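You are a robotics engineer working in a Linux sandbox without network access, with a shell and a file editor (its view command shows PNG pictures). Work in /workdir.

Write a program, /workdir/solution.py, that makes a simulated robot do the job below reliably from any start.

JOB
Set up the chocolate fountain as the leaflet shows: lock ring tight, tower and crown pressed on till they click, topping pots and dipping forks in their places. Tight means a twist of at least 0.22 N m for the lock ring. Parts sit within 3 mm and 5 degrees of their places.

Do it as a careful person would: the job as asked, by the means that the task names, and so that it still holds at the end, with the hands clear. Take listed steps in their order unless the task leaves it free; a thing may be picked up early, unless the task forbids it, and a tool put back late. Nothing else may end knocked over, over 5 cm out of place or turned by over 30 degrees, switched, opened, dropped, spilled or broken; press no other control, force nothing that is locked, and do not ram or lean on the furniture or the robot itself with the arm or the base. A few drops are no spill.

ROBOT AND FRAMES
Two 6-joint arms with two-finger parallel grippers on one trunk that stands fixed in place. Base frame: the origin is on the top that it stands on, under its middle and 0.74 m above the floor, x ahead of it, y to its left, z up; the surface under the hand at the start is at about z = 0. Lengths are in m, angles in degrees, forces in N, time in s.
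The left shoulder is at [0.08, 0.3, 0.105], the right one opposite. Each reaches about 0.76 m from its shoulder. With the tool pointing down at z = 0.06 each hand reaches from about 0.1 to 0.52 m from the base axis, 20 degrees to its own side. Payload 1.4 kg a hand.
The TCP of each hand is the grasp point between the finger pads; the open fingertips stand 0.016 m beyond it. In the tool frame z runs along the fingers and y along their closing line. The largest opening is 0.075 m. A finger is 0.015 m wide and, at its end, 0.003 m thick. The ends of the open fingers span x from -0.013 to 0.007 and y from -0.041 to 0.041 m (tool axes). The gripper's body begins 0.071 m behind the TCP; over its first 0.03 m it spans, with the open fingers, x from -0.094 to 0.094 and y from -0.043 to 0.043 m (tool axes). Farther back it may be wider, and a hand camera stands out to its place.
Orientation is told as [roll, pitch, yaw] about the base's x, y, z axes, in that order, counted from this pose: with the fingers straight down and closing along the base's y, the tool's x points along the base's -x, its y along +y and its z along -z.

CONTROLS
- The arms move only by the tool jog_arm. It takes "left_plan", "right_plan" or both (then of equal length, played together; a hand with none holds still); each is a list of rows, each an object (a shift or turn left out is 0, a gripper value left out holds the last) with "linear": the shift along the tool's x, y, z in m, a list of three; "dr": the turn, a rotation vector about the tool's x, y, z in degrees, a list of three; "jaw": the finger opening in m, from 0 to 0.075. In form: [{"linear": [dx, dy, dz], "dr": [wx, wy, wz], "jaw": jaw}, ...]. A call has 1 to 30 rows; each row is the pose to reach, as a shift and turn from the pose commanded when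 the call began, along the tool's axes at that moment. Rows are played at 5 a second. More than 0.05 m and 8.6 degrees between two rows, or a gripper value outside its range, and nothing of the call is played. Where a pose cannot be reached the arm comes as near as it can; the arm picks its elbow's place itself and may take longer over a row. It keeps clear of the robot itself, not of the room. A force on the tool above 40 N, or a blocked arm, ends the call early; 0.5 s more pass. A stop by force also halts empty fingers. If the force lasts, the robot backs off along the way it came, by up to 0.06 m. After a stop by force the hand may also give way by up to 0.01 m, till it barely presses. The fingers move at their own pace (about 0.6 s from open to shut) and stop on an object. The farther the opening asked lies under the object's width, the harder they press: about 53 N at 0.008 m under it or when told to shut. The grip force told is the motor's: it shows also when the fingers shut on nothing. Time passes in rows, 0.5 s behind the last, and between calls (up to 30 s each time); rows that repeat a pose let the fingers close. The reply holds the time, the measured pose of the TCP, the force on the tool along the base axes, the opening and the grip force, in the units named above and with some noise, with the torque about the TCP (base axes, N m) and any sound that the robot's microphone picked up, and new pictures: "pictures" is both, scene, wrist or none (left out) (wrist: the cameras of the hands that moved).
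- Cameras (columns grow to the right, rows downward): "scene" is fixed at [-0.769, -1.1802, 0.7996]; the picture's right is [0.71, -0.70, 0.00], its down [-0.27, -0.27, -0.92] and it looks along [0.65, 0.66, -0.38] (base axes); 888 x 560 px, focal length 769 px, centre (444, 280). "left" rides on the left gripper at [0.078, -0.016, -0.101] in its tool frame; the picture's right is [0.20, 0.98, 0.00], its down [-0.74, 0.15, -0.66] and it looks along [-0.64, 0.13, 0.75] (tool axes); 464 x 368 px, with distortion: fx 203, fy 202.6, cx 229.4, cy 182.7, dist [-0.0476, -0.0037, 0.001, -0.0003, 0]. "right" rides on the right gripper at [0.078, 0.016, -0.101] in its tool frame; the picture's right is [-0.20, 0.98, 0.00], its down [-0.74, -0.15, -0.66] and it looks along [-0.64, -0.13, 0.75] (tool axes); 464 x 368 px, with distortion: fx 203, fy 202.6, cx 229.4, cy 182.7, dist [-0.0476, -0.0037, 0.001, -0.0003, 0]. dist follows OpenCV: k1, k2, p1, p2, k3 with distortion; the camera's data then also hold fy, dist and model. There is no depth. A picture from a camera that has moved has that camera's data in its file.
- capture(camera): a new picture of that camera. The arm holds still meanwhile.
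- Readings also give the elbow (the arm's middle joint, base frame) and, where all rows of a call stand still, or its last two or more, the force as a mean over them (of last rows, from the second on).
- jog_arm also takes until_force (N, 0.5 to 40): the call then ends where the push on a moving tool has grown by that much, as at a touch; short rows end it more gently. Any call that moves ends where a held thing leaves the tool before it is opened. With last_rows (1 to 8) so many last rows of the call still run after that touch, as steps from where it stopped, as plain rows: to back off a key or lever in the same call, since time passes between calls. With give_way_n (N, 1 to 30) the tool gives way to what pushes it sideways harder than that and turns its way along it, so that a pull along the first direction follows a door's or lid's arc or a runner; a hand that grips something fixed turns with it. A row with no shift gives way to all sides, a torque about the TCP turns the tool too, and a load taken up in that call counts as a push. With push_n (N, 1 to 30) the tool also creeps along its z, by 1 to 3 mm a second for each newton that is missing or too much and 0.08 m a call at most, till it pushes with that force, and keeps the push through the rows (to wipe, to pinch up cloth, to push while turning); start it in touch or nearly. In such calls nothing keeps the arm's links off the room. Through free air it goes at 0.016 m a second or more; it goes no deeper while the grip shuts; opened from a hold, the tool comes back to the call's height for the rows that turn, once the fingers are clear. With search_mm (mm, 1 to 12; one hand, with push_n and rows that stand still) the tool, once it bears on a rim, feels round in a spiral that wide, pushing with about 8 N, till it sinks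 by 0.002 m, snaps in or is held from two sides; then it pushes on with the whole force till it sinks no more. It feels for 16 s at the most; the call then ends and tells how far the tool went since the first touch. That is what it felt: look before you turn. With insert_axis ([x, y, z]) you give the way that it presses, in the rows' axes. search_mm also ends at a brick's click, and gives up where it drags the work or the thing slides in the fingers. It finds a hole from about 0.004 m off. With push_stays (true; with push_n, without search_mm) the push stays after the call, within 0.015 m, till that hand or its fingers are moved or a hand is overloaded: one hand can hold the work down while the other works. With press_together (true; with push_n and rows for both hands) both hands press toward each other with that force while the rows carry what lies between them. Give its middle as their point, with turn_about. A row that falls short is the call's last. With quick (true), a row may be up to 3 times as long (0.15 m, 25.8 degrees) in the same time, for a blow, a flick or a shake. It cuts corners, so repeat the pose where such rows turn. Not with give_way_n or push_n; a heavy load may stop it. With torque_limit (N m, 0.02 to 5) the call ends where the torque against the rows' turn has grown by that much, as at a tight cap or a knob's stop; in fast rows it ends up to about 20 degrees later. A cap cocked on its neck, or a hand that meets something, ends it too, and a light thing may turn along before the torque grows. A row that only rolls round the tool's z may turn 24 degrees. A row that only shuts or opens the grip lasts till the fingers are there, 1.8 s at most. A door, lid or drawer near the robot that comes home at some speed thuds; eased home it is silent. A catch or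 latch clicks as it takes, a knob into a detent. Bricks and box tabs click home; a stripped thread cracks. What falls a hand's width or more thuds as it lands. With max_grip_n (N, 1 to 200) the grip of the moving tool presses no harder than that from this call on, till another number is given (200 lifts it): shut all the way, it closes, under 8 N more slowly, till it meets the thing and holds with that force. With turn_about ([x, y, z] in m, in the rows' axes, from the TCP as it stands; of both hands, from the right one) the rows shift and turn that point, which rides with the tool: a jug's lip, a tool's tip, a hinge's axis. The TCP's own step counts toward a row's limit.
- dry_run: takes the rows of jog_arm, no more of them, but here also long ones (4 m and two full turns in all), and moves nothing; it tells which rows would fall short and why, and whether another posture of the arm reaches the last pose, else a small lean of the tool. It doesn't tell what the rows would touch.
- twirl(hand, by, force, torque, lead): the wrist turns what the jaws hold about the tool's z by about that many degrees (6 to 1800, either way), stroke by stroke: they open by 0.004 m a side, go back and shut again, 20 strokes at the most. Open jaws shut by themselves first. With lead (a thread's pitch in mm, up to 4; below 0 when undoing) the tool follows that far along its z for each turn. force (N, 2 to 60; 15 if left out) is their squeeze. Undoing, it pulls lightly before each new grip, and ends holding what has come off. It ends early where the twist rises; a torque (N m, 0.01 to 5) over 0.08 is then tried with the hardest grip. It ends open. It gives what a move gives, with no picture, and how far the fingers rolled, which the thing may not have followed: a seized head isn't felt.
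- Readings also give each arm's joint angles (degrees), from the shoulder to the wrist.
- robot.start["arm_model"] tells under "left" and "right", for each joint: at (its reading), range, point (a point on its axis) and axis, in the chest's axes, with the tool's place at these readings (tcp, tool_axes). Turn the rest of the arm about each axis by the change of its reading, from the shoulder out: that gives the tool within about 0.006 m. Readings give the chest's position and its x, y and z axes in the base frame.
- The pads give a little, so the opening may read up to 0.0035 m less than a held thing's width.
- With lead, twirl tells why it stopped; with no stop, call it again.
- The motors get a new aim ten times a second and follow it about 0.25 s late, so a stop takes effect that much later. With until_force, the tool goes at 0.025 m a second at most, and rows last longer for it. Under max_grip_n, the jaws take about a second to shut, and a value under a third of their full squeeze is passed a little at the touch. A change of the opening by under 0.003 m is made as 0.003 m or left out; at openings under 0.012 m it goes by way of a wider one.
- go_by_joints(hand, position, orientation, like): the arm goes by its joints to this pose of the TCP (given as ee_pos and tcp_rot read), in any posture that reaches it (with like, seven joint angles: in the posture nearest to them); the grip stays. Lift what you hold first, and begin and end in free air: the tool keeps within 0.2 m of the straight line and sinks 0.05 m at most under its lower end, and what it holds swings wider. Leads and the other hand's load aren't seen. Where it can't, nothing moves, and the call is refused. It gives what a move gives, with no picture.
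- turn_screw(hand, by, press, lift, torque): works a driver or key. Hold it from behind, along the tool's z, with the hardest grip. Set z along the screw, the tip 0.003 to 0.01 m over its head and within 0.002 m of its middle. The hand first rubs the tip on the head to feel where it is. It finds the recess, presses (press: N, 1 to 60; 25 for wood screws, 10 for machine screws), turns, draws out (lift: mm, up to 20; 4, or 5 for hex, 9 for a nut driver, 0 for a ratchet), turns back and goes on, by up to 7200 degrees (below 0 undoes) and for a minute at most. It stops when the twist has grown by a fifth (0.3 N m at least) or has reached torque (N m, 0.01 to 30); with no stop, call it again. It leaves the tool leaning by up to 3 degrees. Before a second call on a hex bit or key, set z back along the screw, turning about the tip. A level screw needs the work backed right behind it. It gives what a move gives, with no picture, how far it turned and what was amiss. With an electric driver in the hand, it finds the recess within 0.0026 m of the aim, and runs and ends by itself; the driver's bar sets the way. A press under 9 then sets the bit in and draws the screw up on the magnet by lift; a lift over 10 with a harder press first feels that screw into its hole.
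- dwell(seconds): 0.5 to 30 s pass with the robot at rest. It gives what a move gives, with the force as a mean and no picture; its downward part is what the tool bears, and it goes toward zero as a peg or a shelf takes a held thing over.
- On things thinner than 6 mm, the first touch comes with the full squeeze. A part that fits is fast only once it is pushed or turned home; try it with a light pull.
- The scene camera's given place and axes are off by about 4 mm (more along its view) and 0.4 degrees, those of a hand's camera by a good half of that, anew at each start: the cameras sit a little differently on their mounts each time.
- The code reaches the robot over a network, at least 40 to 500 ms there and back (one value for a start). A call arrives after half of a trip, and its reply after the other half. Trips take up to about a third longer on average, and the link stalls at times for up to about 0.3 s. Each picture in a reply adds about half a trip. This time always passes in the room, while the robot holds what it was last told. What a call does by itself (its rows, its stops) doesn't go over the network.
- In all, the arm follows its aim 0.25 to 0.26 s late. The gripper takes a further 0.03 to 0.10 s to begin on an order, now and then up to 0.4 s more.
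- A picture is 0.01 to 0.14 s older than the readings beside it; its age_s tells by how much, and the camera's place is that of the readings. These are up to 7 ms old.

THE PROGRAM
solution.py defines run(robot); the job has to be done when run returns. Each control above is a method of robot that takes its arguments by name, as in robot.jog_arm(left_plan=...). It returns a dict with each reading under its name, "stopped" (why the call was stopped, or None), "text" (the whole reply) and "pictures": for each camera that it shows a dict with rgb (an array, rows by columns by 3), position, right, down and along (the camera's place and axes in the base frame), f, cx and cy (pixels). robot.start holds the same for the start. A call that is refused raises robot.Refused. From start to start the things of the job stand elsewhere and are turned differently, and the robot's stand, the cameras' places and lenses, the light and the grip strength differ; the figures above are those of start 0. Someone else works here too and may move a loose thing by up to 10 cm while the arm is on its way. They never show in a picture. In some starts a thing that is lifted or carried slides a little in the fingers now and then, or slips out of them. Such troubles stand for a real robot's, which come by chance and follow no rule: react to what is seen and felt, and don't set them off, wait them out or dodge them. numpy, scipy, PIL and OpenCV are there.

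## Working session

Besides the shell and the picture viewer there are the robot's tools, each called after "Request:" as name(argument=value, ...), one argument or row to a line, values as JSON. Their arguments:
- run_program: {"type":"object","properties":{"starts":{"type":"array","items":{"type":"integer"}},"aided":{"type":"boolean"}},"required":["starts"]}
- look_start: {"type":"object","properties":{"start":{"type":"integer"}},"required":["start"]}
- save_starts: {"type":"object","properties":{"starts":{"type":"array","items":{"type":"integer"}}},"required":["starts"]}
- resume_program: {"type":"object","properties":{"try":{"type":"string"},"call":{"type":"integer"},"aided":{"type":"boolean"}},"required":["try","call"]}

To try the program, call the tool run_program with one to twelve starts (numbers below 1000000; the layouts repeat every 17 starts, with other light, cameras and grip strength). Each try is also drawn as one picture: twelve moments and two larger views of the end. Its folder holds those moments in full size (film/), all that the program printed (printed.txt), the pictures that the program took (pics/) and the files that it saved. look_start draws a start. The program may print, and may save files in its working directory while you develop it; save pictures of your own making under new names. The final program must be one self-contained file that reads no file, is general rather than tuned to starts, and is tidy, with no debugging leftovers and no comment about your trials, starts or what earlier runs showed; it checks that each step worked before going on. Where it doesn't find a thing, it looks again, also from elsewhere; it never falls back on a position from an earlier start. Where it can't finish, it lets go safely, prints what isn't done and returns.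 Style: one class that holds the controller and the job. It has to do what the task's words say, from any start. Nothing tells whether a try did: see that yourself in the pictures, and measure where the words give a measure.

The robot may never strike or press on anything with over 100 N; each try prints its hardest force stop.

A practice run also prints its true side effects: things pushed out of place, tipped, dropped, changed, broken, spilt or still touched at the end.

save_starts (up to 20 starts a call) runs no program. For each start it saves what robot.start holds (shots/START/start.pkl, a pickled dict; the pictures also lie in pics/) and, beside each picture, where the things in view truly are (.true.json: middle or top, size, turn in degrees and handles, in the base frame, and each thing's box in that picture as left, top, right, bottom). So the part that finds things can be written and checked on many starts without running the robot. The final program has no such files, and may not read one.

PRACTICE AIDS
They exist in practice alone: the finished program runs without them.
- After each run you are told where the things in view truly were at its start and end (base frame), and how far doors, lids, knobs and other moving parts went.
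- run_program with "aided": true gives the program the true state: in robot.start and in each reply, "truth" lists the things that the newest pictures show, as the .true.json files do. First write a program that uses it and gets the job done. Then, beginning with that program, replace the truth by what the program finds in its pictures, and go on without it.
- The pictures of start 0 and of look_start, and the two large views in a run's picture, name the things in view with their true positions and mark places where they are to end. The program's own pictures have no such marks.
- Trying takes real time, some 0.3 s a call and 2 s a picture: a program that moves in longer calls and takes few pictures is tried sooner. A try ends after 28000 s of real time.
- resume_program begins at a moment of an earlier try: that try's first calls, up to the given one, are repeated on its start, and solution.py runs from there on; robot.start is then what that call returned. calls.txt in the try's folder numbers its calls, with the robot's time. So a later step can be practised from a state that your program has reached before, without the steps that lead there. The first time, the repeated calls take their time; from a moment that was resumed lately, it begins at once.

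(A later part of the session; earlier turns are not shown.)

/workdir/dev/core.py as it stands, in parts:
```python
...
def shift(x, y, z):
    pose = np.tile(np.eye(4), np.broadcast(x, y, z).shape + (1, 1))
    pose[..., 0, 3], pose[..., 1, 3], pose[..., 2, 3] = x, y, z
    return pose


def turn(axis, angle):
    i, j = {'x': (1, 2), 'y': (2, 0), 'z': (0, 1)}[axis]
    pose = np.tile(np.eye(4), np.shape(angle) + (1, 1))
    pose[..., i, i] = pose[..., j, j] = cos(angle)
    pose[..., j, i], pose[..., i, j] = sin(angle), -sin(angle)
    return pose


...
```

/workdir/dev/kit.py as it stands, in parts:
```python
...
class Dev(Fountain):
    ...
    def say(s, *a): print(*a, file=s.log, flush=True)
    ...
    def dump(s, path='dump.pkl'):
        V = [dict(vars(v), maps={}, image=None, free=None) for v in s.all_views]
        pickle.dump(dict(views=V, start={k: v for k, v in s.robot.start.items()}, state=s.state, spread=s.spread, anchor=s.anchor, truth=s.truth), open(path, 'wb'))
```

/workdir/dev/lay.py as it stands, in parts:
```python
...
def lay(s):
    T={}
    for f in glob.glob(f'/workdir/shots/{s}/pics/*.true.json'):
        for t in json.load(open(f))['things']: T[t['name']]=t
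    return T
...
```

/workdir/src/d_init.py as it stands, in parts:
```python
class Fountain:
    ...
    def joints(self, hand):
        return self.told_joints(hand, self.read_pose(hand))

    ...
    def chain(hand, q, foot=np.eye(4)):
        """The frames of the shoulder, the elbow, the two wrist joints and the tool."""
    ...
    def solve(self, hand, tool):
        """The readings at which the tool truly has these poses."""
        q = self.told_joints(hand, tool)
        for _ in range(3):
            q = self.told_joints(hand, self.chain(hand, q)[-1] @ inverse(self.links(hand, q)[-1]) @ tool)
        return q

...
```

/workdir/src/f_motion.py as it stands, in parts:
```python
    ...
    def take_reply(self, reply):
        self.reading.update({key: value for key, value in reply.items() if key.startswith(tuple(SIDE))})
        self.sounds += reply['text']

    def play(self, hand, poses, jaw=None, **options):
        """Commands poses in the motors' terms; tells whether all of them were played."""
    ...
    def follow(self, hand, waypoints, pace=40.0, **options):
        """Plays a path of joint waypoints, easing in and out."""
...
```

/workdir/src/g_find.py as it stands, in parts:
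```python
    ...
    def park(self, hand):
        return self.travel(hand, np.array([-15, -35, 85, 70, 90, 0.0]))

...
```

```bash
cd /workdir && cat src/f_motion.py src/g_find.py
```

```text
    # ---- Clearance and paths ----

    @staticmethod
    def finger_balls(gap):
        balls = []
        for z, back, thick in FINGER[:-1]:
            r = thick / 2
            balls += [(x, side * (gap / 2 + r), min(z, FINGER[0][0] - r), r) for side in (-1, 1)
                      for x in np.linspace(back + r, FINGER_EDGE - r, 3 + (z < -5) + 2 * (z < -40))]
        return np.array(balls)

    def hand_balls(self, hand, gap):
        """The hand as balls (x, y, z, radius) in the tool's frame; the camera's is the last."""
        lens = self.mount[hand] @ shift(0, 0, -14)
        body = [(x, y, -74, 13) for x in np.linspace(-82, -6, 5) for y in np.linspace(-32, 32, 4)]
        body += [(-84, 0, -96, 17)] + [(-44, 0, z, 31) for z in (-100, -125, -150, -175)]
        body += [(*p, 7) for p in np.linspace((-5, 0, -123), lens[:3, 3], 6)[:-1]] + [(*lens[:3, 3], 18)]
        return np.vstack([self.finger_balls(gap), body])

    @staticmethod
    def arm_balls(frames):
        """The upper arm, the forearm and the wrist's motors as centres and radii."""
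        shoulder, elbow, wrist = (frame[..., None, :3, 3] for frame in frames[:3])
        shares = np.linspace(0, 1, 7)[:, None]
        motor = carry(frames[3], np.array([(-42.0, 0, 0), (-65, 0, 0)]))
        centres = np.concatenate([shoulder + shares * (elbow - shoulder), elbow + shares * (wrist - elbow), motor], -2)
        return centres, np.r_[np.full(14, 42.0), 37, 37]

    def fixed_gap(self, points):
        """The distance from the leaflet behind the board and from the cloths at its ends."""
        x, y, z = np.moveaxis(points - self.board, -1, 0)
        leaflet = np.maximum((192 - x) * cos(30) + z * sin(30), np.maximum(abs(y) - 215, z - 270))
        right_cloth = np.maximum(np.maximum(y + 440, z - 120), x - 110)
        left_cloth = np.maximum(np.maximum(455 - y, z - 55), x - 120)
        return np.min([leaflet, right_cloth, left_cloth], 0) - self.board_doubt

    def things_gap(self, points, names):
        flat = points.reshape(-1, 3)
        gaps = np.full(len(flat), float(FAR))
        for name in names:
            model, pose = self.model[name], self.pose(name)
            near = np.flatnonzero(norm(flat - carry(pose, model.middle[None])) < model.extent + FAR)
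            gaps[near] = np.minimum(gaps[near], self.gap(name, carry(inverse(pose), flat[near])))
        return gaps.reshape(points.shape[:-1])

    def clearance(self, hand, q, gap=None, skip=(), load=None):
        """The least free space round the arm at each row of joints, negative where they can't be had.

        `load` holds the points of a carried thing in the tool's frame.
        """
        frames = self.links(hand, q)
        balls = self.hand_balls(hand, 1000 * self.reading[hand + '_finger_gap'] if gap is None else gap)
        if load is not None:
            balls = np.vstack([np.c_[load, np.zeros(len(load))], balls])
        arm, arm_radii = self.arm_balls(frames)
        centres = np.concatenate([arm[:, 7:], carry(frames[-1], balls[:, :3])], 1)
        radii = np.r_[arm_radii[7:], balls[:, 3]]
        other = next(key for key in SIDE if key != hand)
        names = [name for name in self.anchor if name not in (*skip, self.held[hand])]
        gaps = np.min([centres[..., 2] - self.floor, self.fixed_gap(centres), self.things_gap(centres, names)], 0)
        room = (gaps - radii).min(1)

        robot = to_segment(centres, *MAST) - 55
        for side in SIDE.values():
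            robot = np.minimum(robot, to_segment(centres, (60, 300 * side, 0), (60, 300 * side, 100)) - 80)
        shoulder, along = arm[:, :1], arm[:, 6:7] - arm[:, :1]
        share = np.clip(((centres[:, 7:] - shoulder) * along).sum(-1) / UPPER_ARM ** 2, 0, 1)
        robot[:, 7:] = np.minimum(robot[:, 7:], norm(centres[:, 7:] - shoulder - share[..., None] * along) - 62)
        far = self.links(other, self.joints(other))
        spine = [frame[:3, 3] for frame in far] + [carry(far[3], np.array([[-65.0, 0, 0]]))[0]]
        spine += list(carry(far[4], np.array([(-44.0, 0, -65), self.mount[other][:3, 3]])))
        for a, b, width in ((0, 1, 70), (1, 2, 70), (2, 6, 65), (3, 5, 60), (6, 4, 80), (6, 7, 45)):
            robot = np.minimum(robot, to_segment(centres, spine[a], spine[b]) - width)
        return np.min([room, 4 * (robot - radii).min(1), 10 * (self.joint_room(hand, q) - 1)], 0)

    def load(self, hand):
        """Points all over the thing that a hand holds, in the tool's frame."""
        name = self.held[hand]
        if name is None:
            return None
        points = self.model[name].points
        return carry(inverse(self.tool(hand)) @ self.pose(name), points[::max(1, len(points) // 50)])

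    def route(self, hand, goal, margin=14.0):
        """Joint waypoints to the goal through free air, keeping a carried thing about as upright as it is."""
        start, load, name = self.joints(hand), self.load(hand), self.held[hand]
        ends = np.array([start, goal])
        spare = np.minimum(self.clearance(hand, ends, load=load), margin) - 1.5
        in_hand = inverse(self.tool(hand)) @ self.pose(name) if name else np.eye(4)
        tipping = lean(self.links(hand, ends)[-1] @ in_hand).max() + 12 if name else 180

        def passable(q):
            away = norm(q[:, None] - ends)
            need = np.minimum(spare + 0.5 * away, margin).min(1)
            return (self.clearance(hand, q, load=load) >= need) & (lean(self.links(hand, q)[-1] @ in_hand) <= tipping)

        def free(a, b):
            return passable(np.linspace(a, b, int(abs(b - a).max() / 1.5) + 2)).all()

        if free(start, goal):
            return [goal]
        for scatter in (1.0, 2.0, 3.0):
            shares = self.random.choice([0, 0, 1, 1, 0.25, 0.5, 0.75], size=(600, 1))
            noise = self.random.normal(size=(600, 6)) * self.random.uniform(0.1, scatter, (600, 1))
            nodes = start + shares * (goal - start) + noise * (15, 15, 15, 15, 15, 25)
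            if tipping < 45:
                carried = self.links(hand, nodes)[-1] @ in_hand
                upright = shift(*carried[:, :3, 3].T) @ turn('z', atan(carried[:, 1, 0], carried[:, 0, 0]))
                nodes = self.solve(hand, upright @ inverse(in_hand))
            nodes = np.vstack([ends, nodes[passable(nodes)][:150]])
            cost = norm((nodes[:, None] - nodes) * (1, 1, 1, 0.6, 0.6, 0.4)) ** 1.2 + 10
            cost[0, 1] = cost[1, 0] = 0
            checked = set()
            while len(checked) < 250:
                total, previous = dijkstra(cost, indices=1, return_predecessors=True)
                if np.isinf(total[0]):
                    break
                path = [0]
                while path[-1] != 1:
                    path.append(previous[path[-1]])
                for a, b in zip(path, path[1:]):
                    if (a, b) not in checked:
                        checked.add((a, b))
                        if not free(nodes[a], nodes[b]):
                            cost[a, b] = cost[b, a] = 0
                            break
                else:
                    return list(nodes[path[1:]])
        return None

    # ---- Moving ----

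    def take_reply(self, reply):
        self.reading.update({key: value for key, value in reply.items() if key.startswith(tuple(SIDE))})
        self.sounds += reply['text']

    def play(self, hand, poses, jaw=None, **options):
        """Commands poses in the motors' terms; tells whether all of them were played."""
        if jaw is not None:
            self.jaw[hand] = float(np.clip(jaw, 0, OPEN))
        for first in range(0, len(poses), 30):
            part = np.array(poses[first:first + 30])
            rows = [{'linear': (step[:3] / 1000).tolist(), 'dr': step[3:].tolist(), 'jaw': self.jaw[hand] / 1000}
                    for step in untwist(inverse(self.aim[hand]) @ part)]
            reply = self.robot.jog_arm(**{hand + '_plan': rows}, **options)
            self.take_reply(reply)
            self.aim[hand] = part[-1]
            if reply['stopped'] or any('out of reach' in key for key in reply):
                self.aim[hand] = self.read_pose(hand)
                return False
        return True

    def follow(self, hand, waypoints, pace=40.0, **options):
        """Plays a path of joint waypoints, easing in and out."""
        corners = [self.told_joints(hand, self.aim[hand]), *waypoints]
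        poses = self.chain(hand, np.vstack([np.linspace(a, b, 150) for a, b in zip(corners, corners[1:])]))[-1]
        steps = untwist(inverse(poses[:-1]) @ poses[1:])
        rows = np.r_[0, np.cumsum(np.maximum(norm(steps[:, :3]) / pace, norm(steps[:, 3:]) / 7))]
        strides = np.arange(int(rows[-1]) + 3)
        strides = np.cumsum(np.minimum(np.minimum(strides, strides[::-1]) + 1, 3) / 3)
        chosen = np.minimum(np.searchsorted(rows, strides / strides[-1] * rows[-1]), len(poses) - 1)
        return self.play(hand, [*poses[chosen], poses[-1]], **options)

    def travel(self, hand, goal):
        """Goes to these joints through free air; tells whether it got there."""
        waypoints = self.route(hand, goal)
        return waypoints is not None and self.follow(hand, waypoints, 30.0 if self.held[hand] else 40.0)

    def viewpoints(self, hand, target, distances, slants=(0, 55), count=3000):
        """Joint rows from which the camera has the target in the clear part of its picture."""
        uniform = lambda low, high: self.random.uniform(low, high, count)
        cameras = (shift(*target) @ turn('z', uniform(0, 360)) @ turn('y', 180 + uniform(*slants))
                   @ shift(0, 0, -uniform(*distances)) @ turn('z', uniform(0, 360))
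                   @ turn('y', uniform(-15, 15)) @ turn('x', uniform(-26, -16)))
        q = self.solve(hand, cameras @ inverse(self.mount[hand]))
        q = q[self.joint_room(hand, q) > 4]
        return q[self.clearance(hand, q, load=self.load(hand)) > 22] if len(q) else q

    # ---- Finding things ----

    def visit(self, hand, options, cost):
        """Goes to the cheapest reachable row of joints and takes a picture there."""
        for q in options[np.argsort(cost)[:4]]:
            if self.travel(hand, q):
                self.views.append(self.look(hand))
                return self.views[-1]
        return None

    def spot_base(self, view):
        """Seeks the base at each large pink patch of a picture, at any heading."""
        count, _, boxes, middles = cv2.connectedComponentsWithStats(np.uint8(self.colour_map(view, 'pink') > 0.5))
        camera, lens, best = self.camera(view), view.lens, None
        for patch in 1 + np.argsort(-boxes[1:, cv2.CC_STAT_AREA])[:3]:
            ray = camera[:3, :3] @ [*((middles[patch] - (lens['cx'], lens['cy'])) / lens['f']), 1]
            x, y, _ = camera[:3, 3] + ray * (60 - camera[2, 3]) / min(ray[2], -0.1)
            if boxes[patch, cv2.CC_STAT_AREA] < 600 or abs(y) > 330:
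                continue
            steps = np.mgrid[-28:29:4, -28:29:4].reshape(2, -1)
            poses = shift(x + steps[0], y + steps[1], BOARD) @ turn('z', np.arange(0, 360, 4.0))[:, None]
            seen = inverse(camera) @ poses
            merit = np.array([self.score(view, 'base', row[len(row) // 2], row, 3) for row in seen])
            for heading in np.argsort(-merit.max(1))[:5]:
                pose = poses[heading, merit[heading].argmax()]
                self.suppose('base', pose, (30, 30, 0.05, 0.02, 0.02, 5))
                fit = self.locate(view, 'base')
                if fit and (best is None or fit.share > best[0].share):
                    best = fit, pose
        self.anchor.pop('base', None)
        if best is None or best[0].share < 0.45:
            return False
        self.suppose('base', best[1], (30, 30, 0.05, 0.02, 0.02, 5))
        self.absorb(view, 'base', best[0])
        return True

    def find_base(self, hand):
        for target in ((240, 10, 50), (240, 100, 50), (240, -80, 50), (330, 10, 50)):
            options = self.viewpoints(hand, target, (300, 380), (0, 35))
            view = self.visit(hand, options, norm(options - self.joints(hand)))
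            if view and self.spot_base(view):
                return True
        return False

    def calibrate(self, hand, count=10):
        """Learns an arm's errors from pictures of the base, taken in widely differing postures."""
        options = self.viewpoints(hand, self.pose('base')[:3, 3] + (0, 0, 40), (210, 330), (0, 60), 12000)
        chosen, path = [np.argmin(norm(options - self.joints(hand)))], [self.joints(hand)]
        while len(chosen) < count:
            chosen.append(np.argmax(norm((options[:, None] - options[chosen]) * (1, 1, 1, 1, 1, 0.5)).min(1)))
        seen = 0
        while chosen:
            index = min(chosen, key=lambda i: norm(options[i] - self.joints(hand)))
            chosen.remove(index)
            view = self.visit(hand, options[[index]], [0])
            seen += bool(view and self.observe(view, 'base'))
        return seen

    def park(self, hand):
        return self.travel(hand, np.array([-15, -35, 85, 70, 90, 0.0]))

    def quality(self, view, cameras, points):
        """How poorly each camera pose shows each point, in mm of an upright view's distance."""
        around = np.array([(0, 0, 0), (18, 0, 0), (-18, 0, 0), (0, 18, 0), (0, -18, 0)])
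        local = carry(inverse(cameras), (points + around[:, None]).reshape(-1, 3))
        local = local.reshape(local.shape[:-2] + (5, -1, 3))
        shows = self.pick_pixels(view.free, self.project(view, local)).all(-2)
        above = np.maximum(cameras[..., 2, 3, None] - points[:, 2], 1)
        return np.where(shows, norm(local[..., 0, :, :]) ** 2 / above, np.inf)

    def survey(self, hand, points, times=3, most=8):
        """Takes pictures from above till each point shows well in several of them."""
        last = self.look(hand)
        targets = points[self.random.choice(len(points), 12)]
        options = np.vstack([self.viewpoints(hand, target, (220, 310), (0, 35), 1000) for target in targets])
        good = self.quality(last, self.links(hand, options)[-1] @ self.mount[hand], points) < 380
        wanted, views = np.full(len(points), float(times)), []
        while len(views) < most and len(options) and (good @ wanted).max() > 0.04 * len(points):
            gain = good @ wanted
            view = self.visit(hand, options, norm(options - self.joints(hand)) / 1000 - gain / gain.max())
            if view is None:
                break
            self.observe(view, 'base')
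            views.append(view)
            wanted = np.maximum(wanted - (self.quality(view, self.camera(view), points) < 380), 0)
            fresh = norm(options - view.q) > 15
            options, good = options[fresh], good[fresh]
        return views

    def best_views(self, views, point, count):
        """The pictures that show a point best: near, steep and clear of the hand."""
        costs = [self.quality(view, camera, point[None])[0] for view, camera in views]
        return [views[i] for i in np.argsort(costs)[:count] if costs[i] < 900]

    def attitudes(self, name, fallen):
        """The ways a thing may rest with its middle over the origin, each with its spread."""
        middle = self.model[name].middle
        if fallen:
            tip, height = LYING[name]
            return [(shift(0, 0, BOARD + height) @ turn('z', heading) @ turn('y', tip) @ shift(*-middle),
                     (4, 4, 1.5, 2, 2, 5)) for heading in range(0, 360, 8)]
        if name == 'auger':
            return [(shift(0, 0, BOARD) @ turn('z', spin), (3, 3, 0.7, 1, 1, 25)) for spin in range(0, 360, 60)]
        if name in SEATS:
            return [(shift(0, 0, BOARD - 1), (6, 6, 3, 8, 8, 0.1))]
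        if name in HOLES:
            return [(shift(0, 0, BOARD + 5), (3, 3, 0.7, 2, 2, 0.1))]
        return [(shift(0, 0, BOARD), (3, 3, 0.7, 0.5, 0.5, 0.1))]

    def candidates(self, name, views, attitudes):
        """The likeliest distinct poses of a thing anywhere on the board."""
        model, found = self.model[name], []
        others = [other for other in self.anchor if other != name and not self.holder(other)]
        steps = np.mgrid[-18:20:4, -18:20:4].reshape(2, -1)
        height = carry(attitudes[0][0], model.middle[None])[0, 2]
        for x, y in np.mgrid[100:640:40, -560:580:40].reshape(2, -1).T:
            middles = np.c_[x + steps[0], y + steps[1], np.full(len(steps.T), height)]
            middles = middles[(self.things_gap(middles, others) > 0.7 * model.radius)
                              & (self.fixed_gap(middles) + 2 * self.board_doubt > -5)]
            chosen = self.best_views(views, np.array([x, y, height]), 3) if len(middles) else []
            for attitude, spread in attitudes if chosen else ():
                poses = shift(middles[:, 0], middles[:, 1], 0) @ attitude
                seen = [inverse(camera) @ poses for _, camera in chosen]
                tint = np.mean([self.tint(view, name, row) for (view, _), row in zip(chosen, seen)], 0)
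                if tint.max() < 0.1:
                    break
                if tint.max() > 0.3:
                    merit = np.mean([self.score(view, name, row[len(row) // 2], row, 2)
                                     for (view, _), row in zip(chosen, seen)], 0)
                    found.append((merit.max(), poses[merit.argmax()], spread))
        distinct = []
        for _, pose, spread in sorted(found, key=lambda entry: -entry[0])[:200]:
            if all(norm(pose[:3, 3] - other[:3, 3]) > 12 for other, _ in distinct):
                distinct.append((pose, spread))
        return distinct[:6 + len(attitudes) // 3]

    def try_pose(self, name, views, pose, spread):
        """How well the pictures bear out a thing near this pose, and the pose that fits best."""
        kept = self.state.copy(), self.spread.copy(), dict(self.anchor)
        self.suppose(name, pose, spread)
        merits = []
        for view, camera in self.best_views(views, carry(pose, self.model[name].middle[None])[0], 3):
            self.loosen(view.hand, 0)
            fit = self.locate(view, name)
            if fit:
                merits.append(fit.share * min(1, 0.4 + self.tint(view, name, fit.seen)) - 0.004 * fit.surprise)
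                self.absorb(view, name, fit)
        pose = self.pose(name)
        self.state, self.spread, self.anchor = kept
        return sum(merits) / (len(merits) + 0.2), pose

    def search(self, name, views, fallen=False):
        """Seeks a thing in these pictures, and keeps it if it's there."""
        self.anchor.pop(name, None)
        views = [(view, self.camera(view)) for view in views]
        tries = [(*self.try_pose(name, views, pose, spread), spread)
                 for pose, spread in self.candidates(name, views, self.attitudes(name, fallen))]
        self.tries = tries
        merit, pose, spread = max(tries, key=lambda entry: entry[0], default=(0, None, None))
        if merit > 0.35:
            self.suppose(name, pose, spread)
        return merit > 0.35
```

```bash
cd /workdir && cat dev/mk.sh dev/devkit.py dev/off.py dev/x3.py dev/t10.py
```

```text
#!/bin/bash
# mk.sh [test.py]: builds solution.py (with the dev kit and a test if given)
cd /workdir; cat src/[a-y]_*.py > dev/core.py
if [ -n "$1" ]; then cat dev/core.py dev/devkit.py $1 > solution.py; else cat dev/core.py src/z_run.py > solution.py; fi
cat dev/core.py dev/devkit.py > dev/kit.py


import pickle, time
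np.set_printoptions(precision=2, suppress=True, linewidth=200)
TRUE = {'base': 'fountain base', 'basin': 'fountain basin', 'tower': 'fountain tower', 'crown': 'fountain crown', 'white pot': 'white topping pot', 'pink pot': 'pink topping pot',
        'red fork': 'red dipping fork', 'teal fork': 'teal dipping fork', 'yellow fork': 'yellow dipping fork'}
class Dev(Fountain):
    def __init__(s, robot):
        s.log = open('dev.txt', 'w'); s.all_views = []; s.truth = {}; s.t0 = time.time()
        super().__init__(robot); s.note_truth(robot.start)
    def say(s, *a): print(*a, file=s.log, flush=True)
    def note_truth(s, r):
        for t in r.get('truth') or []: s.truth[t['name']] = t
    def true(s, name): return s.truth.get(TRUE.get(name, name))
    def take_reply(s, r):
        super().take_reply(r); s.note_truth(r)
        odd = [k for k in r if 'reach' in k]
        if odd or r['stopped']: s.say('!!', r['stopped'], odd)
    def look(s, hand):
        cap = s.robot.capture
        class R:
            def capture(_, **k):
                r = cap(**k); s.note_truth(r); s.now = {t['name']: t for t in r.get('truth') or []}; return r
        rob, s.robot = s.robot, R()
        try: v = super().look(hand)
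        finally: s.robot = rob
        v.n = len(s.all_views); v.truth = s.now; s.all_views.append(v); return v
    def absorb(s, view, name, fit):
        super().absorb(view, name, fit)
        s.say(f'  v{view.n} {view.hand[0]} {name}: share {fit.share:.2f} n {fit.count} sur {fit.surprise:.1f}', s.report(name))
    def report(s, name):
        P = s.pose(name); c = carry(P, s.model[name].middle[None])[0]; t = s.true(name)
        return f'at {c.round(1)} lean {lean(P):.1f}' + (f" err {(c - 1000 * np.array(t['centre'])).round(1)} tilt {t['tilt']}" if t else '')
    def dump(s, path='dump.pkl'):
        V = [dict(vars(v), maps={}, image=None, free=None) for v in s.all_views]
        pickle.dump(dict(views=V, start={k: v for k, v in s.robot.start.items()}, state=s.state, spread=s.spread, anchor=s.anchor, truth=s.truth), open(path, 'wb'))
from kit import *
import os
os.chdir('/workdir/v')
class Fake:
    """kinematic stand-in: follows the rows exactly"""
    def __init__(s, start): s.start = start; s.f = None; s.calls = 0
    def jog_arm(s, **k):
        s.calls += 1; out = {'stopped': None, 'text': ''}
        for h in SIDE:
            if h+'_plan' in k:
                r = k[h+'_plan'][-1]; T = s.f.aim[h] @ twist(np.r_[np.array(r['linear'])*1000, r['dr']])
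                out[h+'_ee_pos'] = T[:3, 3]/1000; out[h+'_tcp_rot'] = Rotation.from_matrix((T @ turn('y', 180))[:3, :3]).as_euler('xyz', degrees=True); out[h+'_finger_gap'] = r['jaw']
        return out
def fresh(start, cls=Dev):
    if isinstance(start, int): start = pickle.load(open(f'/workdir/shots/{start}/start.pkl', 'rb'))
    r = Fake(start); d = cls(r); r.f = d; return d
def put(d, h, q):
    T = d.chain(h, q)[-1]; d.aim[h] = T
    d.reading[h+'_ee_pos'] = T[:3, 3]/1000; d.reading[h+'_tcp_rot'] = Rotation.from_matrix((T @ turn('y', 180))[:3, :3]).as_euler('xyz', degrees=True)
def load(run, state=True, file='dump.pkl'):
    import glob
    D = pickle.load(open(glob.glob(f'/workdir/runs/{run}*/{file}')[0], 'rb')); d = fresh(D['start']); d.truth = D['truth']
    for v in D['views']:
        v = SimpleNamespace(**v); v.image = cv2.GaussianBlur(v.lens['rgb'].astype(np.float32), (0, 0), 0.7); v.free = d.uncovered(v); d.all_views.append(v)
    if state: d.state, d.spread, d.anchor = D['state'], D['spread'], D['anchor']
    d.say = print
    return d
def draw(d, v, names=None, k=2, seen=None, crop=None):
    im = cv2.resize(v.lens['rgb'], None, fx=k, fy=k, interpolation=cv2.INTER_CUBIC); cam = d.camera(v); U = []
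    for n in (names if names is not None else d.anchor):
        Z = inverse(cam) @ d.pose(n) if seen is None else seen
        u = d.project(v, carry(Z, d.edges(n, Z, cam if seen is None else None)[0])); u = u[d.pick_pixels(v.free, u)]; U.append(u)
        for x, y in (u+.5)*k-.5: cv2.circle(im, (int(x*16), int(y*16)), 12, (0, 255, 0), -1, cv2.LINE_AA, 4)
    if crop:
        u = np.vstack(U); c = (u.max(0)+u.min(0))/2*k if len(u) else np.array([232, 184])*k; im = cv2.getRectSubPix(im, (crop, crop), tuple(map(float, c)))
    cv2.putText(im, f'{v.n}{v.hand[0]}', (3, 14), 0, .5, (0, 255, 255), 1)
    return im
def save(ims, cols=3, out='/workdir/v/a.png'):
    h = max(i.shape[0] for i in ims); w = max(i.shape[1] for i in ims)
    W = np.zeros((h*((len(ims)+cols-1)//cols), w*cols, 3), np.uint8)
    for k, i in enumerate(ims): W[k//cols*h:k//cols*h+i.shape[0], k%cols*w:k%cols*w+i.shape[1]] = i
    cv2.imwrite(out, W[..., ::-1])
def run(robot):
    d = Dev(robot)
    try:
        d.park('right'); d.say(d.find_base('left'))
        for hand in SIDE:
            d.say('cal', d.calibrate(hand, 8))
            P = np.mgrid[170:560:30, 15:520:30, 25:26].reshape(3, -1).T * [1., SIDE[hand], 1]
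            V = d.survey(hand, P); d.say('survey', len(V), time.time() - d.t0)
            for v in V: v.survey = True
            d.park(hand)
    finally: d.dump()
from off import *
import sys
for r in sys.argv[1:]:
    d=load(r); d.say=lambda *a:None; off=(d.pose('base')[:3, 3] - 1000*np.array(d.true('base')['centre']))*[1, 1, 0]
    V=[v for v in d.all_views if not hasattr(v,'target')]; d.anchor={'base':d.anchor['base']}; T={}; d.board=np.array([345.,30,0]); d.board_doubt=50
    for v in V: T.update(v.truth)
    out=[]; T0=time.time()
    for n in ['basin','auger','large tier','medium tier','small tier','lock ring','pink pot','yellow fork','teal fork','red fork','tower','crown','white pot']:
        ok=d.search(n,V); tr=d.tries
        if n=='tower' and not ok: ok=d.search(n,V,True); tr=tr+d.tries
        c=1000*np.array(T[TRUE.get(n,n)]['centre'])+off
        if n=='auger' and ok: d.board=d.pose(n)[:3,3]*[1,1,0]+[-65,135,0]; d.board_doubt=5
        e=[norm(carry(p,d.model[n].middle[None])[0]-c) for m,p,_ in tr]
        good=max([m for (m,_,_),x in zip(tr,e) if x<9],default=0); bad=max([m for (m,_,_),x in zip(tr,e) if x>=20],default=0)
        out.append(f"{n[:4]} {good*100:.0f}/{bad*100:.0f}"+('!' if bad>good-.05 or not ok else ''))
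    print(r[4:],len(V),f'{time.time()-T0:.0f}s',' '.join(out),flush=True)
```

View /workdir/start0/pics/000_scene.png

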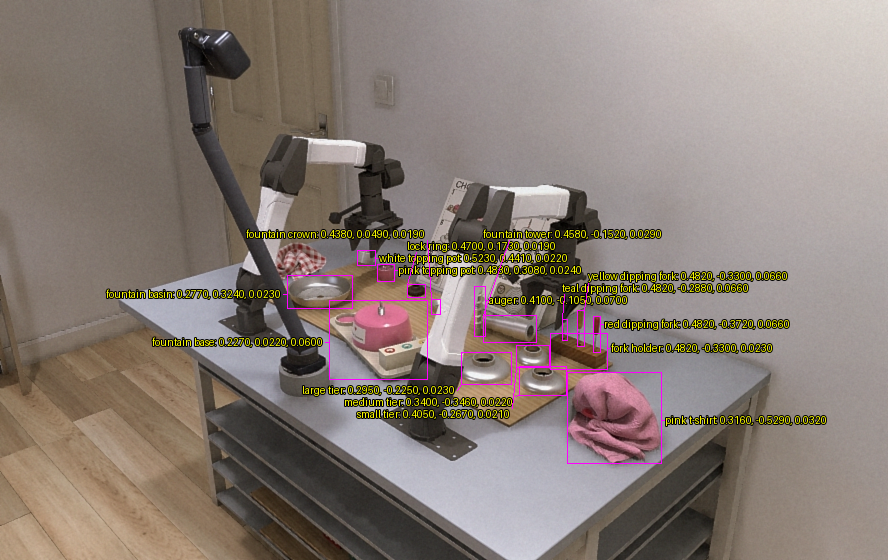

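```bash
cd /workdir && ls runs/013_start32 runs/013_start32/pics | head -40; cat dev/lay.py; cat dev/x2.py; cat shots/0/pics/*scene.true.json | head -60; cat runs/013_start32/calls.txt | head -20
```

```text
runs/013_start32:
calls.txt
dev.txt
dump.pkl
film
film.png
pics
printed.txt
solution.py

runs/013_start32/pics:
000_left.json
000_left.png
000_right.json
000_right.png
000_scene.json
000_scene.png
004_left.json
004_left.png
007_left.json
007_left.png
009_left.json
009_left.png
012_left.json
012_left.png
015_left.json
015_left.png
018_left.json
018_left.png
021_left.json
021_left.png
023_left.json
023_left.png
026_left.json
026_left.png
027_left.json
027_left.png
030_left.json
030_left.png
034_left.json
import json,glob,numpy as np
def lay(s):
    T={}
    for f in glob.glob(f'/workdir/shots/{s}/pics/*.true.json'):
        for t in json.load(open(f))['things']: T[t['name']]=t
    return T
if __name__=='__main__':
  names=set()
  for s in range(17):
    T=lay(s); names|=set(T)
    def g(k,y=False):
        t=[v for n,v in T.items() if k in n]
        if not t: return '-'
        t=t[0]; return ','.join(str(round(1000*c)) for c in t['centre'][:2])+(f"/{t['yaw']:.0f}" if y else '')+(f"t{t['tilt']}" if t.get('tilt') else '')
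    print(s,*[f'{k[:5]}:{g(k,y)}' for k,y in (('base',1),('auger',0),('holder',1),('board',1),('leaf',1),('shirt',0),('napkin',0),('white',0),('pink top',0),('large',0))])
  print(names)
def run(robot):
    d = Dev(robot)
    try:
        d.park('right'); d.find_base('left')
        for hand, ys in (('left', (120, 380)), ('right', (-100, -320))):
            d.calibrate(hand)
            for y in ys:
                for x in (280, 460):
                    o = d.viewpoints(hand, (x, y, 20), (280, 350), (0, 30)); v = d.visit(hand, o, norm(o-d.joints(hand))); d.observe(v, 'base')
            d.park(hand)
        off = d.pose('base')[:3, 3] * [1, 1, 0] - 1000 * np.array(d.true('base')['centre']) * [1, 1, 0]
        for n in SHAPES:
            if n != 'base' and d.true(n):
                c = 1000 * np.array(d.true(n)['centre']) + off
                d.suppose(n, shift(*(c - d.model[n].middle)), [2] * 6)
        d.board = d.pose('auger')[:3, 3] * [1, 1, 0] + [-65, 135, 0]; d.board_doubt = 10; d.floor = 40
        for hand, names in (('left', ('basin', 'lock ring', 'crown', 'white pot', 'pink pot')), ('right', ('auger', 'tower', 'large tier', 'medium tier', 'small tier', 'yellow fork'))):
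            for n in names:
                c = carry(d.pose(n), d.model[n].middle[None])[0]; k = 50 if n in ('basin',) else 20 if n in ('auger', 'tower', 'large tier', 'yellow fork') else 0
                for sl in ((0, 25), (35, 50), (55, 70)):
                    o = d.viewpoints(hand, c, (135 + k, 175 + k), sl, 8000)
                    if len(o):
                        v = d.visit(hand, o, norm(o-d.joints(hand)) * d.random.uniform(.3, 1, len(o)))
                        if v: v.target = n
            d.park(hand)
    finally: d.dump()
{"time_s": 0.0, "things": [{"name": "fountain base", "centre": [0.227, 0.022, 0.06], "size": [0.32, 0.144, 0.103], "yaw": -105.0, "tilt": 0, "foot_top_z": [0.008, 0.111], "box": [329, 300, 427, 379]}, {"name": "fountain basin", "centre": [0.277, 0.324, 0.023], "size": [0.16, 0.16, 0.03], "yaw": 47.0, "tilt": 0, "foot_top_z": [0.008, 0.038], "box": [287, 275, 352, 308]}, {"name": "auger", "centre": [0.41, -0.105, 0.07], "size": [0.024, 0.024, 0.124], "yaw": -90.0, "tilt": 0, "foot_top_z": [0.008, 0.132], "box": [474, 286, 485, 336]}, {"name": "large tier", "centre": [0.295, -0.225, 0.023], "size": [0.116, 0.116, 0.029], "yaw": -90.0, "tilt": 0, "foot_top_z": [0.008, 0.037], "box": [461, 352, 511, 384]}, {"name": "medium tier", "centre": [0.34, -0.346, 0.022], "size": [0.094, 0.094, 0.027], "yaw": -90.0, "tilt": 0, "foot_top_z": [0.008, 0.035], "box": [519, 366, 566, 395]}, {"name": "small tier", "centre": [0.405, -0.267, 0.021], "size": [0.072, 0.072, 0.025], "yaw": -90.0, "tilt": 0, "foot_top_z": [0.008, 0.033], "box": [516, 345, 549, 367]}, {"name": "pink topping pot", "centre": [0.483, 0.308, 0.024], "size": [0.047, 0.047, 0.032], "yaw": -54.0, "tilt": 0, "foot_top_z": [0.008, 0.04], "box": [377, 264, 394, 281]}, {"name": "white topping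 pot", "centre": [0.523, 0.441, 0.022], "size": [0.047, 0.047, 0.032], "yaw": 40.0, "tilt": 18, "foot_top_z": [-0.004, 0.048], "box": [357, 250, 375, 265]}, {"name": "red dipping fork", "centre": [0.482, -0.372, 0.066], "size": [0.012, 0.012, 0.105], "yaw": -90.0, "tilt": 0, "foot_top_z": [0.013, 0.118], "box": [593, 316, 600, 352]}, {"name": "teal dipping fork", "centre": [0.482, -0.288, 0.066], "size": [0.012, 0.012, 0.105], "yaw": -90.0, "tilt": 0, "foot_top_z": [0.013, 0.118], "box": [562, 319, 567, 340]}, {"name": "yellow dipping fork", "centre": [0.482, -0.33, 0.066], "size": [0.012, 0.012, 0.105], "yaw": -90.0, "tilt": 0, "foot_top_z": [0.013, 0.118], "box": [577, 310, 584, 346]}, {"name": "lock ring", "centre": [0.47, 0.173, 0.019], "size": [0.047, 0.047, 0.022], "yaw": -101.0, "tilt": 0, "foot_top_z": [0.008, 0.03], "box": [407, 284, 425, 297]}, {"name": "fountain tower", "centre": [0.458, -0.152, 0.029], "size": [0.046, 0.046, 0.12], "yaw": 97.0, "tilt": 95, "foot_top_z": [0.001, 0.057], "box": [483, 315, 536, 342]}, {"name": "fountain crown", "centre": [0.438, 0.049, 0.019], "size": [0.05, 0.05, 0.021], "yaw": 37.0, "tilt": 0, "foot_top_z": [0.008, 0.029], "box": [431, 299, 440, 314]}, {"name": "fork holder", "centre": [0.482, -0.33, 0.023], "size": [0.04, 0.12, 0.03], "yaw": 0.0, "tilt": 0, "foot_top_z": [0.008, 0.038], "box": [550, 333, 607, 369]}, {"name": "pink t-shirt", "centre": [0.316, -0.529, 0.032], "corners": [[0.216, -0.6, 0.004], [0.265, -0.63, 0.004], [0.433, -0.482, 0.008], [0.36, -0.43, 0.002]], "top_z": 0.111, "own_corners": [[0.32, -0.608, 0.001], [0.312, -0.536, 0.001], [0.414, -0.48, 0.001], [0.239, -0.584, 0.001]], "lies_open": 0.2, "neck": [0.338, -0.445, 0.005], "box": [567, 372, 661, 463]}]}1 3.5 s jog_arm
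2 6.7 s jog_arm
3 7.2 s capture
4 12.1 s jog_arm
5 12.6 s capture
6 16.6 s jog_arm
7 17.1 s capture
8 21.8 s jog_arm
9 22.2 s capture
10 26.0 s jog_arm
11 26.5 s capture
12 30.8 s jog_arm
13 31.3 s capture
14 42.0 s jog_arm
15 42.5 s capture
16 45.7 s jog_arm
17 46.2 s capture
18 49.5 s jog_arm
19 50.0 s capture
20 50.8 s capture
```

```bash
cd /workdir/dev && cat > lay2.py <<'E'
from lay import *
for s in range(17):
    T=lay(s)
    def g(k,y=False):
        t=[v for n,v in T.items() if k in n]
        if not t: return '-'
        t=t[0]; return ','.join(str(round(1000*c)) for c in t['centre'][:2])+(f"/{t['yaw']:.0f}" if y else '')+(f"t{t['tilt']}" if t.get('tilt') else '')
    print(s,*[f'{k[-5:]}:{g(k,y)}' for k,y in (('base',1),('basin',0),('ring',0),('auger',0),('tower',1),('large',0),('medium',0),('small',0),('crown',0),('white top',0),('pink top',0),('holder',1))])
E
python lay2.py; ls /workdir/pics /workdir/v; cat /workdir/runs/013_start32/printed.txt | head; tail -3 /workdir/runs/013_start32/calls.txt
```

```text
0 base:227,22/-105 basin:277,324 ring:470,173 auger:410,-105 tower:458,-152/97t95 large:295,-225 edium:340,-346 small:405,-267 crown:438,49 e top:523,441t18 k top:483,308 older:482,-330/0
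1 base:242,106/-13 basin:217,398 ring:483,111 auger:410,-55 tower:487,-18/-81t95 large:295,-175 edium:340,-296 small:405,-217 crown:414,271 e top:400,439 k top:483,379 older:482,-280/0
2 base:198,25/-81 basin:267,347 ring:435,33 auger:407,-112 tower:366,-51/163t95 large:293,-233 edium:339,-354 small:403,-274 crown:478,220 e top:408,429 k top:443,313 older:481,-336/0
3 base:235,65/88 basin:240,342 ring:445,97 auger:410,-105 tower:465,26/73t95 large:295,-225 edium:340,-346 small:405,-267 crown:433,211 e top:430,433 k top:524,323t17 older:482,-330/0
4 base:275,30/-90 basin:270,328 ring:387,38 auger:410,-105 tower:477,-156/-30t95 large:295,-225 edium:340,-346 small:405,-267 crown:480,140 e top:423,376 k top:528,287t15 older:482,-330/0
5 base:253,44/-90 basin:225,350 ring:494,78 auger:410,-105 tower:426,-45/-64t95 large:295,-225 edium:340,-346 small:405,-267 crown:421,56 e top:433,380 k top:552,346 older:482,-330/0
6 base:225,80/-90 basin:255,365 ring:346,100 auger:360,-55 tower:437,-93/-87t95 large:245,-175 edium:290,-296 small:355,-217 crown:429,123 e top:392,471 k top:481,417t13 older:432,-280/0
7 base:212,44/-61 basin:288,352 ring:446,89 auger:406,-98 tower:442,-157/158t95 large:292,-219 edium:338,-340 small:403,-260 crown:429,2 e top:500,434 k top:501,318 older:480,-322/0
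8 base:275,30/-90 basin:276,362 ring:409,112 auger:410,-105 tower:440,-185/-90 large:295,-225 edium:340,-346 small:405,-267 crown:407,1 e top:497,442 k top:455,335 older:482,-330/0
9 base:225,-20/-90 basin:272,297 ring:428,142 auger:360,-155 tower:446,-61/81t95 large:245,-275 edium:290,-396 small:419,-253 crown:363,7 e top:473,372t19 k top:418,251 older:432,-380/0
10 base:291,19/-10 basin:247,353 ring:322,169 auger:410,-105 tower:414,-175/169t95 large:266,-169 edium:340,-346 small:405,-267 crown:418,227 e top:465,431 k top:500,338 older:482,-330/0
11 base:216,36/-104 basin:302,356 ring:393,109 auger:410,-105 tower:485,-126/140t95 large:295,-225 edium:340,-346 small:405,-267 crown:409,-6 e top:525,422t17 k top:508,307 older:482,-330/0
12 base:225,-20/-90 basin:268,329 ring:396,-47 auger:360,-155 tower:370,-207/152t95 large:245,-275 edium:290,-396 small:355,-317 crown:361,156 e top:412,367 k top:428,246 older:432,-380/0
13 base:228,31/76 basin:252,339 ring:381,-1 auger:410,-105 tower:475,-174/-65t95 large:295,-225 edium:340,-346 small:405,-267 crown:472,68 e top:454,424 k top:463,328 older:482,-330/0
14 base:183,43/-103 basin:305,349 ring:358,194 auger:410,-105 tower:361,-39/-135t95 large:295,-225 edium:340,-346 small:405,-267 crown:486,230 e top:523,455t19 k top:552,363 older:482,-330/0
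15 base:289,-81/-9 basin:218,236 ring:353,52 auger:410,-205 tower:465,-267/48t95 large:295,-325 edium:353,-474 small:405,-367 crown:394,150 e top:410,302 k top:523,222t19 older:-
16 base:215,36/110 basin:305,315 ring:465,51 auger:410,-105 tower:412,-182/-156t95 large:295,-225 edium:340,-346 small:405,-267 crown:471,180 e top:347,438 k top:529,354t14 older:482,-330/0
/workdir/pics:

/workdir/v:
a.png
b.png
dev.txt
s.png
s2.png
sc0.png
sc1.png
sc2.png
truth.txt
73 183.4 s jog_arm
74 183.9 s capture
75 188.6 s jog_arm
```

View /workdir/runs/013_start32/film.png

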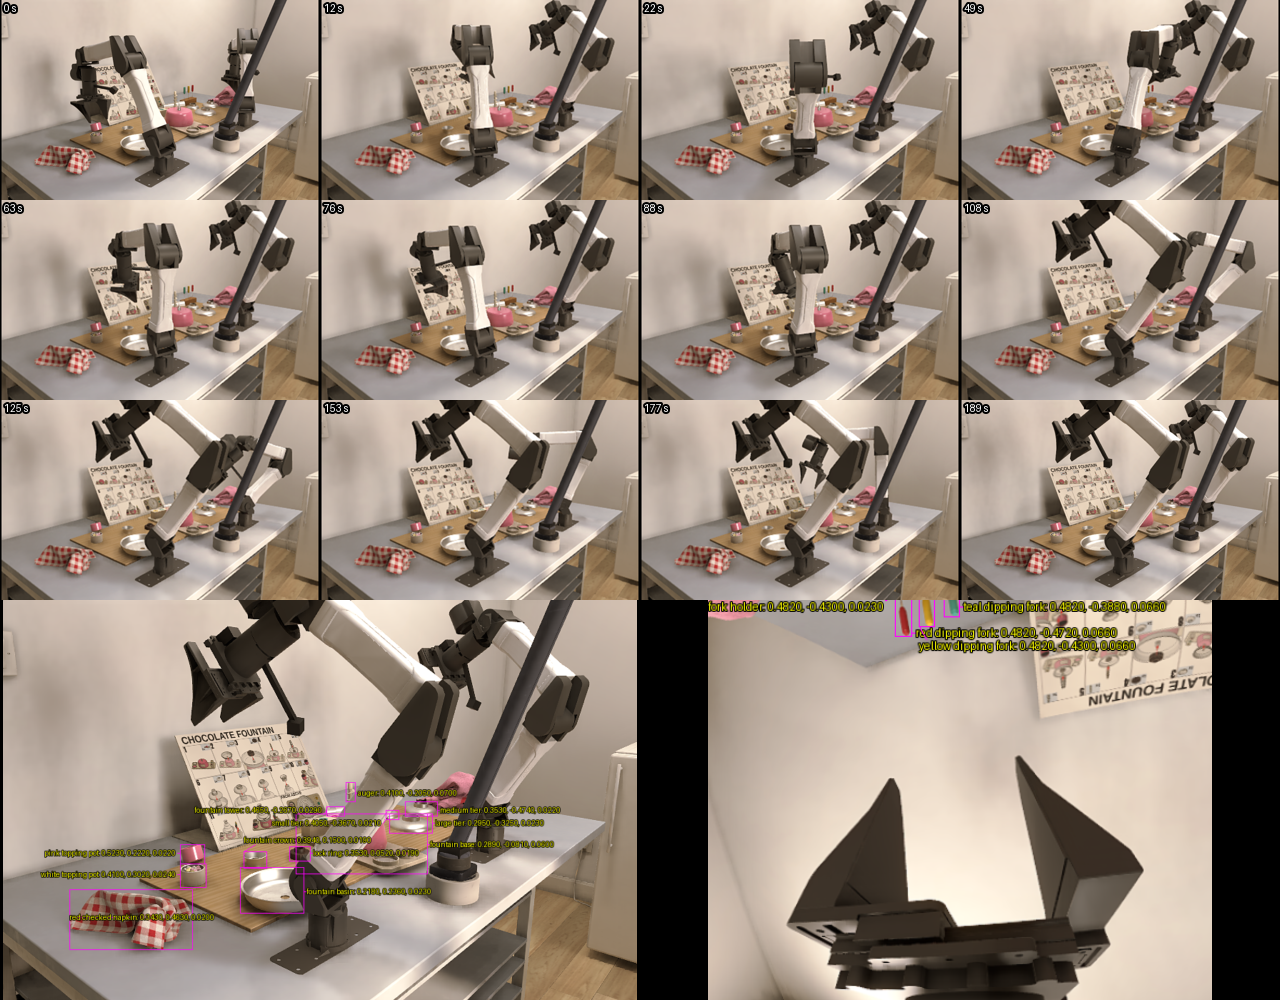

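```bash
cd /workdir && cat > dev/x4.py <<'E'
def run(robot):
    d = Dev(robot); rows = []
    try:
        d.floor = 60; rng = np.random.default_rng(1)
        for hand, P in (('left', shift(260, 60, 190) @ turn('z', -50) @ turn('y', -30) @ turn('y', 180)), ('right', shift(400, -300, 190) @ turn('y', -40) @ turn('y', 180))):
            q0 = d.solve(hand, P); d.say(hand, q0, d.follow(hand, [q0]))
            q = q0.copy()
            for k in range(70):
                s = (0.1, 0.3, 1.0)[k % 3] if k < 50 else 0.3
                q = q0 + 0.8 * (q - q0) + rng.normal(size=6) * s
                n = 1 if k < 50 else 3
                d.play(hand, [d.chain(hand, q)[-1]] * n)
                a = d.joints(hand); f = d.reading[hand + '_force']
                if k % 10 == 9: d.take_reply(robot.dwell(seconds=1))
                rows.append((hand, q.copy(), a, d.joints(hand), np.array(d.reading[hand + '_joint angles']), f, d.reading[hand + '_moment']))
            d.say(d.reading)
            d.park(hand)
    finally: pickle.dump(rows, open('fr.pkl', 'wb'))
E
dev/mk.sh dev/x4.py
```

```text
(no output)
```

Request:
run_program(
  starts=[0,18],
  aided=true,
)

```text
start 0: the program ran to its end; ended at 204 s after 158 calls; force stops 0; side effects: none; picture: runs/014_start0/film.png
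truly, at the start (base frame, m): fountain base middle [0.227, 0.022, 0.06], turned -105.0 degrees; fountain basin middle [0.277, 0.324, 0.023], turned 47.0 degrees; auger middle [0.41, -0.105, 0.07], turned -90.0 degrees; large tier middle [0.295, -0.225, 0.023], turned -90.0 degrees; medium tier middle [0.34, -0.346, 0.022], turned -90.0 degrees; small tier middle [0.405, -0.267, 0.021], turned -90.0 degrees; pink topping pot middle [0.483, 0.308, 0.024], turned -54.0 degrees; white topping pot middle [0.523, 0.441, 0.022], turned 40.0 degrees; red dipping fork middle [0.482, -0.372, 0.066], turned -90.0 degrees; teal dipping fork middle [0.482, -0.288, 0.066], turned -90.0 degrees; yellow dipping fork middle [0.482, -0.33, 0.066], turned -90.0 degrees; lock ring middle [0.47, 0.173, 0.019], turned -101.0 degrees; fountain tower middle [0.458, -0.152, 0.029], turned 97.0 degrees; fountain crown middle [0.438, 0.049, 0.019], turned 37.0 degrees; fork holder middle [0.482, -0.33, 0.023], turned 0.0 degrees; pink t-shirt middle [0.316, -0.529, 0.032], its own corners (two of the hem, then the upper outer ends) [[0.32, -0.608, 0.001], [0.312, -0.536, 0.001], [0.414, -0.48, 0.001], [0.239, -0.584, 0.001]], the middle of its top edge [0.338, -0.445, 0.005], 20% lying open
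truly, at the end (base frame, m): fountain base middle [0.227, 0.022, 0.06], turned -105.0 degrees; fountain basin middle [0.277, 0.324, 0.023], turned 47.0 degrees; auger middle [0.41, -0.105, 0.07], turned -90.0 degrees; large tier middle [0.295, -0.225, 0.023], turned -90.0 degrees; medium tier middle [0.34, -0.346, 0.022], turned -90.0 degrees; small tier middle [0.405, -0.267, 0.021], turned -90.0 degrees; pink topping pot middle [0.483, 0.308, 0.024], turned -54.0 degrees; white topping pot middle [0.523, 0.441, 0.022], turned 40.0 degrees; red dipping fork middle [0.482, -0.372, 0.066], turned -90.0 degrees; teal dipping fork middle [0.482, -0.288, 0.066], turned -90.0 degrees; yellow dipping fork middle [0.482, -0.33, 0.066], turned -90.0 degrees; lock ring middle [0.47, 0.173, 0.019], turned -101.0 degrees; fountain tower middle [0.458, -0.152, 0.029], turned 97.0 degrees; fountain crown middle [0.438, 0.049, 0.019], turned 37.0 degrees; pink t-shirt middle [0.316, -0.529, 0.032], its own corners (two of the hem, then the upper outer ends) [[0.32, -0.608, 0.001], [0.312, -0.536, 0.001], [0.414, -0.48, 0.001], [0.239, -0.584, 0.001]], the middle of its top edge [0.338, -0.445, 0.005], 20% lying open; fork holder middle [0.482, -0.33, 0.023], turned 0.0 degrees

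start 18: the program ran to its end; ended at 167 s after 158 calls; force stops 0; side effects: none; picture: runs/014_start18/film.png
truly, at the start (base frame, m): fountain base middle [0.242, 0.106, 0.06], turned -13.0 degrees; fountain basin middle [0.217, 0.398, 0.023], turned 95.0 degrees; auger middle [0.41, -0.055, 0.07], turned -90.0 degrees; large tier middle [0.295, -0.175, 0.023], turned -90.0 degrees; medium tier middle [0.34, -0.296, 0.022], turned -90.0 degrees; small tier middle [0.405, -0.217, 0.021], turned -90.0 degrees; pink topping pot middle [0.483, 0.379, 0.024], turned -136.0 degrees; white topping pot middle [0.4, 0.439, 0.024], turned 75.0 degrees; red dipping fork middle [0.482, -0.322, 0.066], turned -90.0 degrees; teal dipping fork middle [0.482, -0.238, 0.066], turned -90.0 degrees; yellow dipping fork middle [0.482, -0.28, 0.066], turned -90.0 degrees; lock ring middle [0.483, 0.111, 0.019], turned 10.0 degrees; fountain tower middle [0.487, -0.018, 0.029], turned -81.0 degrees; fountain crown middle [0.414, 0.271, 0.019], turned 150.0 degrees; fork holder middle [0.482, -0.28, 0.023], turned 0.0 degrees; pink t-shirt middle [0.316, -0.479, 0.032], its own corners (two of the hem, then the upper outer ends) [[0.32, -0.558, 0.001], [0.312, -0.486, 0.001], [0.414, -0.43, 0.001], [0.239, -0.534, 0.001]], the middle of its top edge [0.338, -0.395, 0.005], 20% lying open
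truly, at the end (base frame, m): fountain base middle [0.242, 0.106, 0.06], turned -13.0 degrees; fountain basin middle [0.217, 0.398, 0.023], turned 95.0 degrees; auger middle [0.41, -0.055, 0.07], turned -90.0 degrees; large tier middle [0.295, -0.175, 0.023], turned -90.0 degrees; medium tier middle [0.34, -0.296, 0.022], turned -90.0 degrees; small tier middle [0.405, -0.217, 0.021], turned -90.0 degrees; pink topping pot middle [0.483, 0.379, 0.024], turned -136.0 degrees; white topping pot middle [0.4, 0.439, 0.024], turned 75.0 degrees; red dipping fork middle [0.482, -0.322, 0.066], turned -90.0 degrees; teal dipping fork middle [0.482, -0.238, 0.066], turned -90.0 degrees; yellow dipping fork middle [0.482, -0.28, 0.066], turned -90.0 degrees; lock ring middle [0.483, 0.111, 0.019], turned 10.0 degrees; fountain tower middle [0.487, -0.018, 0.029], turned -81.0 degrees; fountain crown middle [0.414, 0.271, 0.019], turned 150.0 degrees; pink t-shirt middle [0.316, -0.479, 0.032], its own corners (two of the hem, then the upper outer ends) [[0.32, -0.558, 0.001], [0.312, -0.486, 0.001], [0.414, -0.43, 0.001], [0.239, -0.534, 0.001]], the middle of its top edge [0.338, -0.395, 0.005], 20% lying open; fork holder middle [0.482, -0.28, 0.023], turned 0.0 degrees
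```

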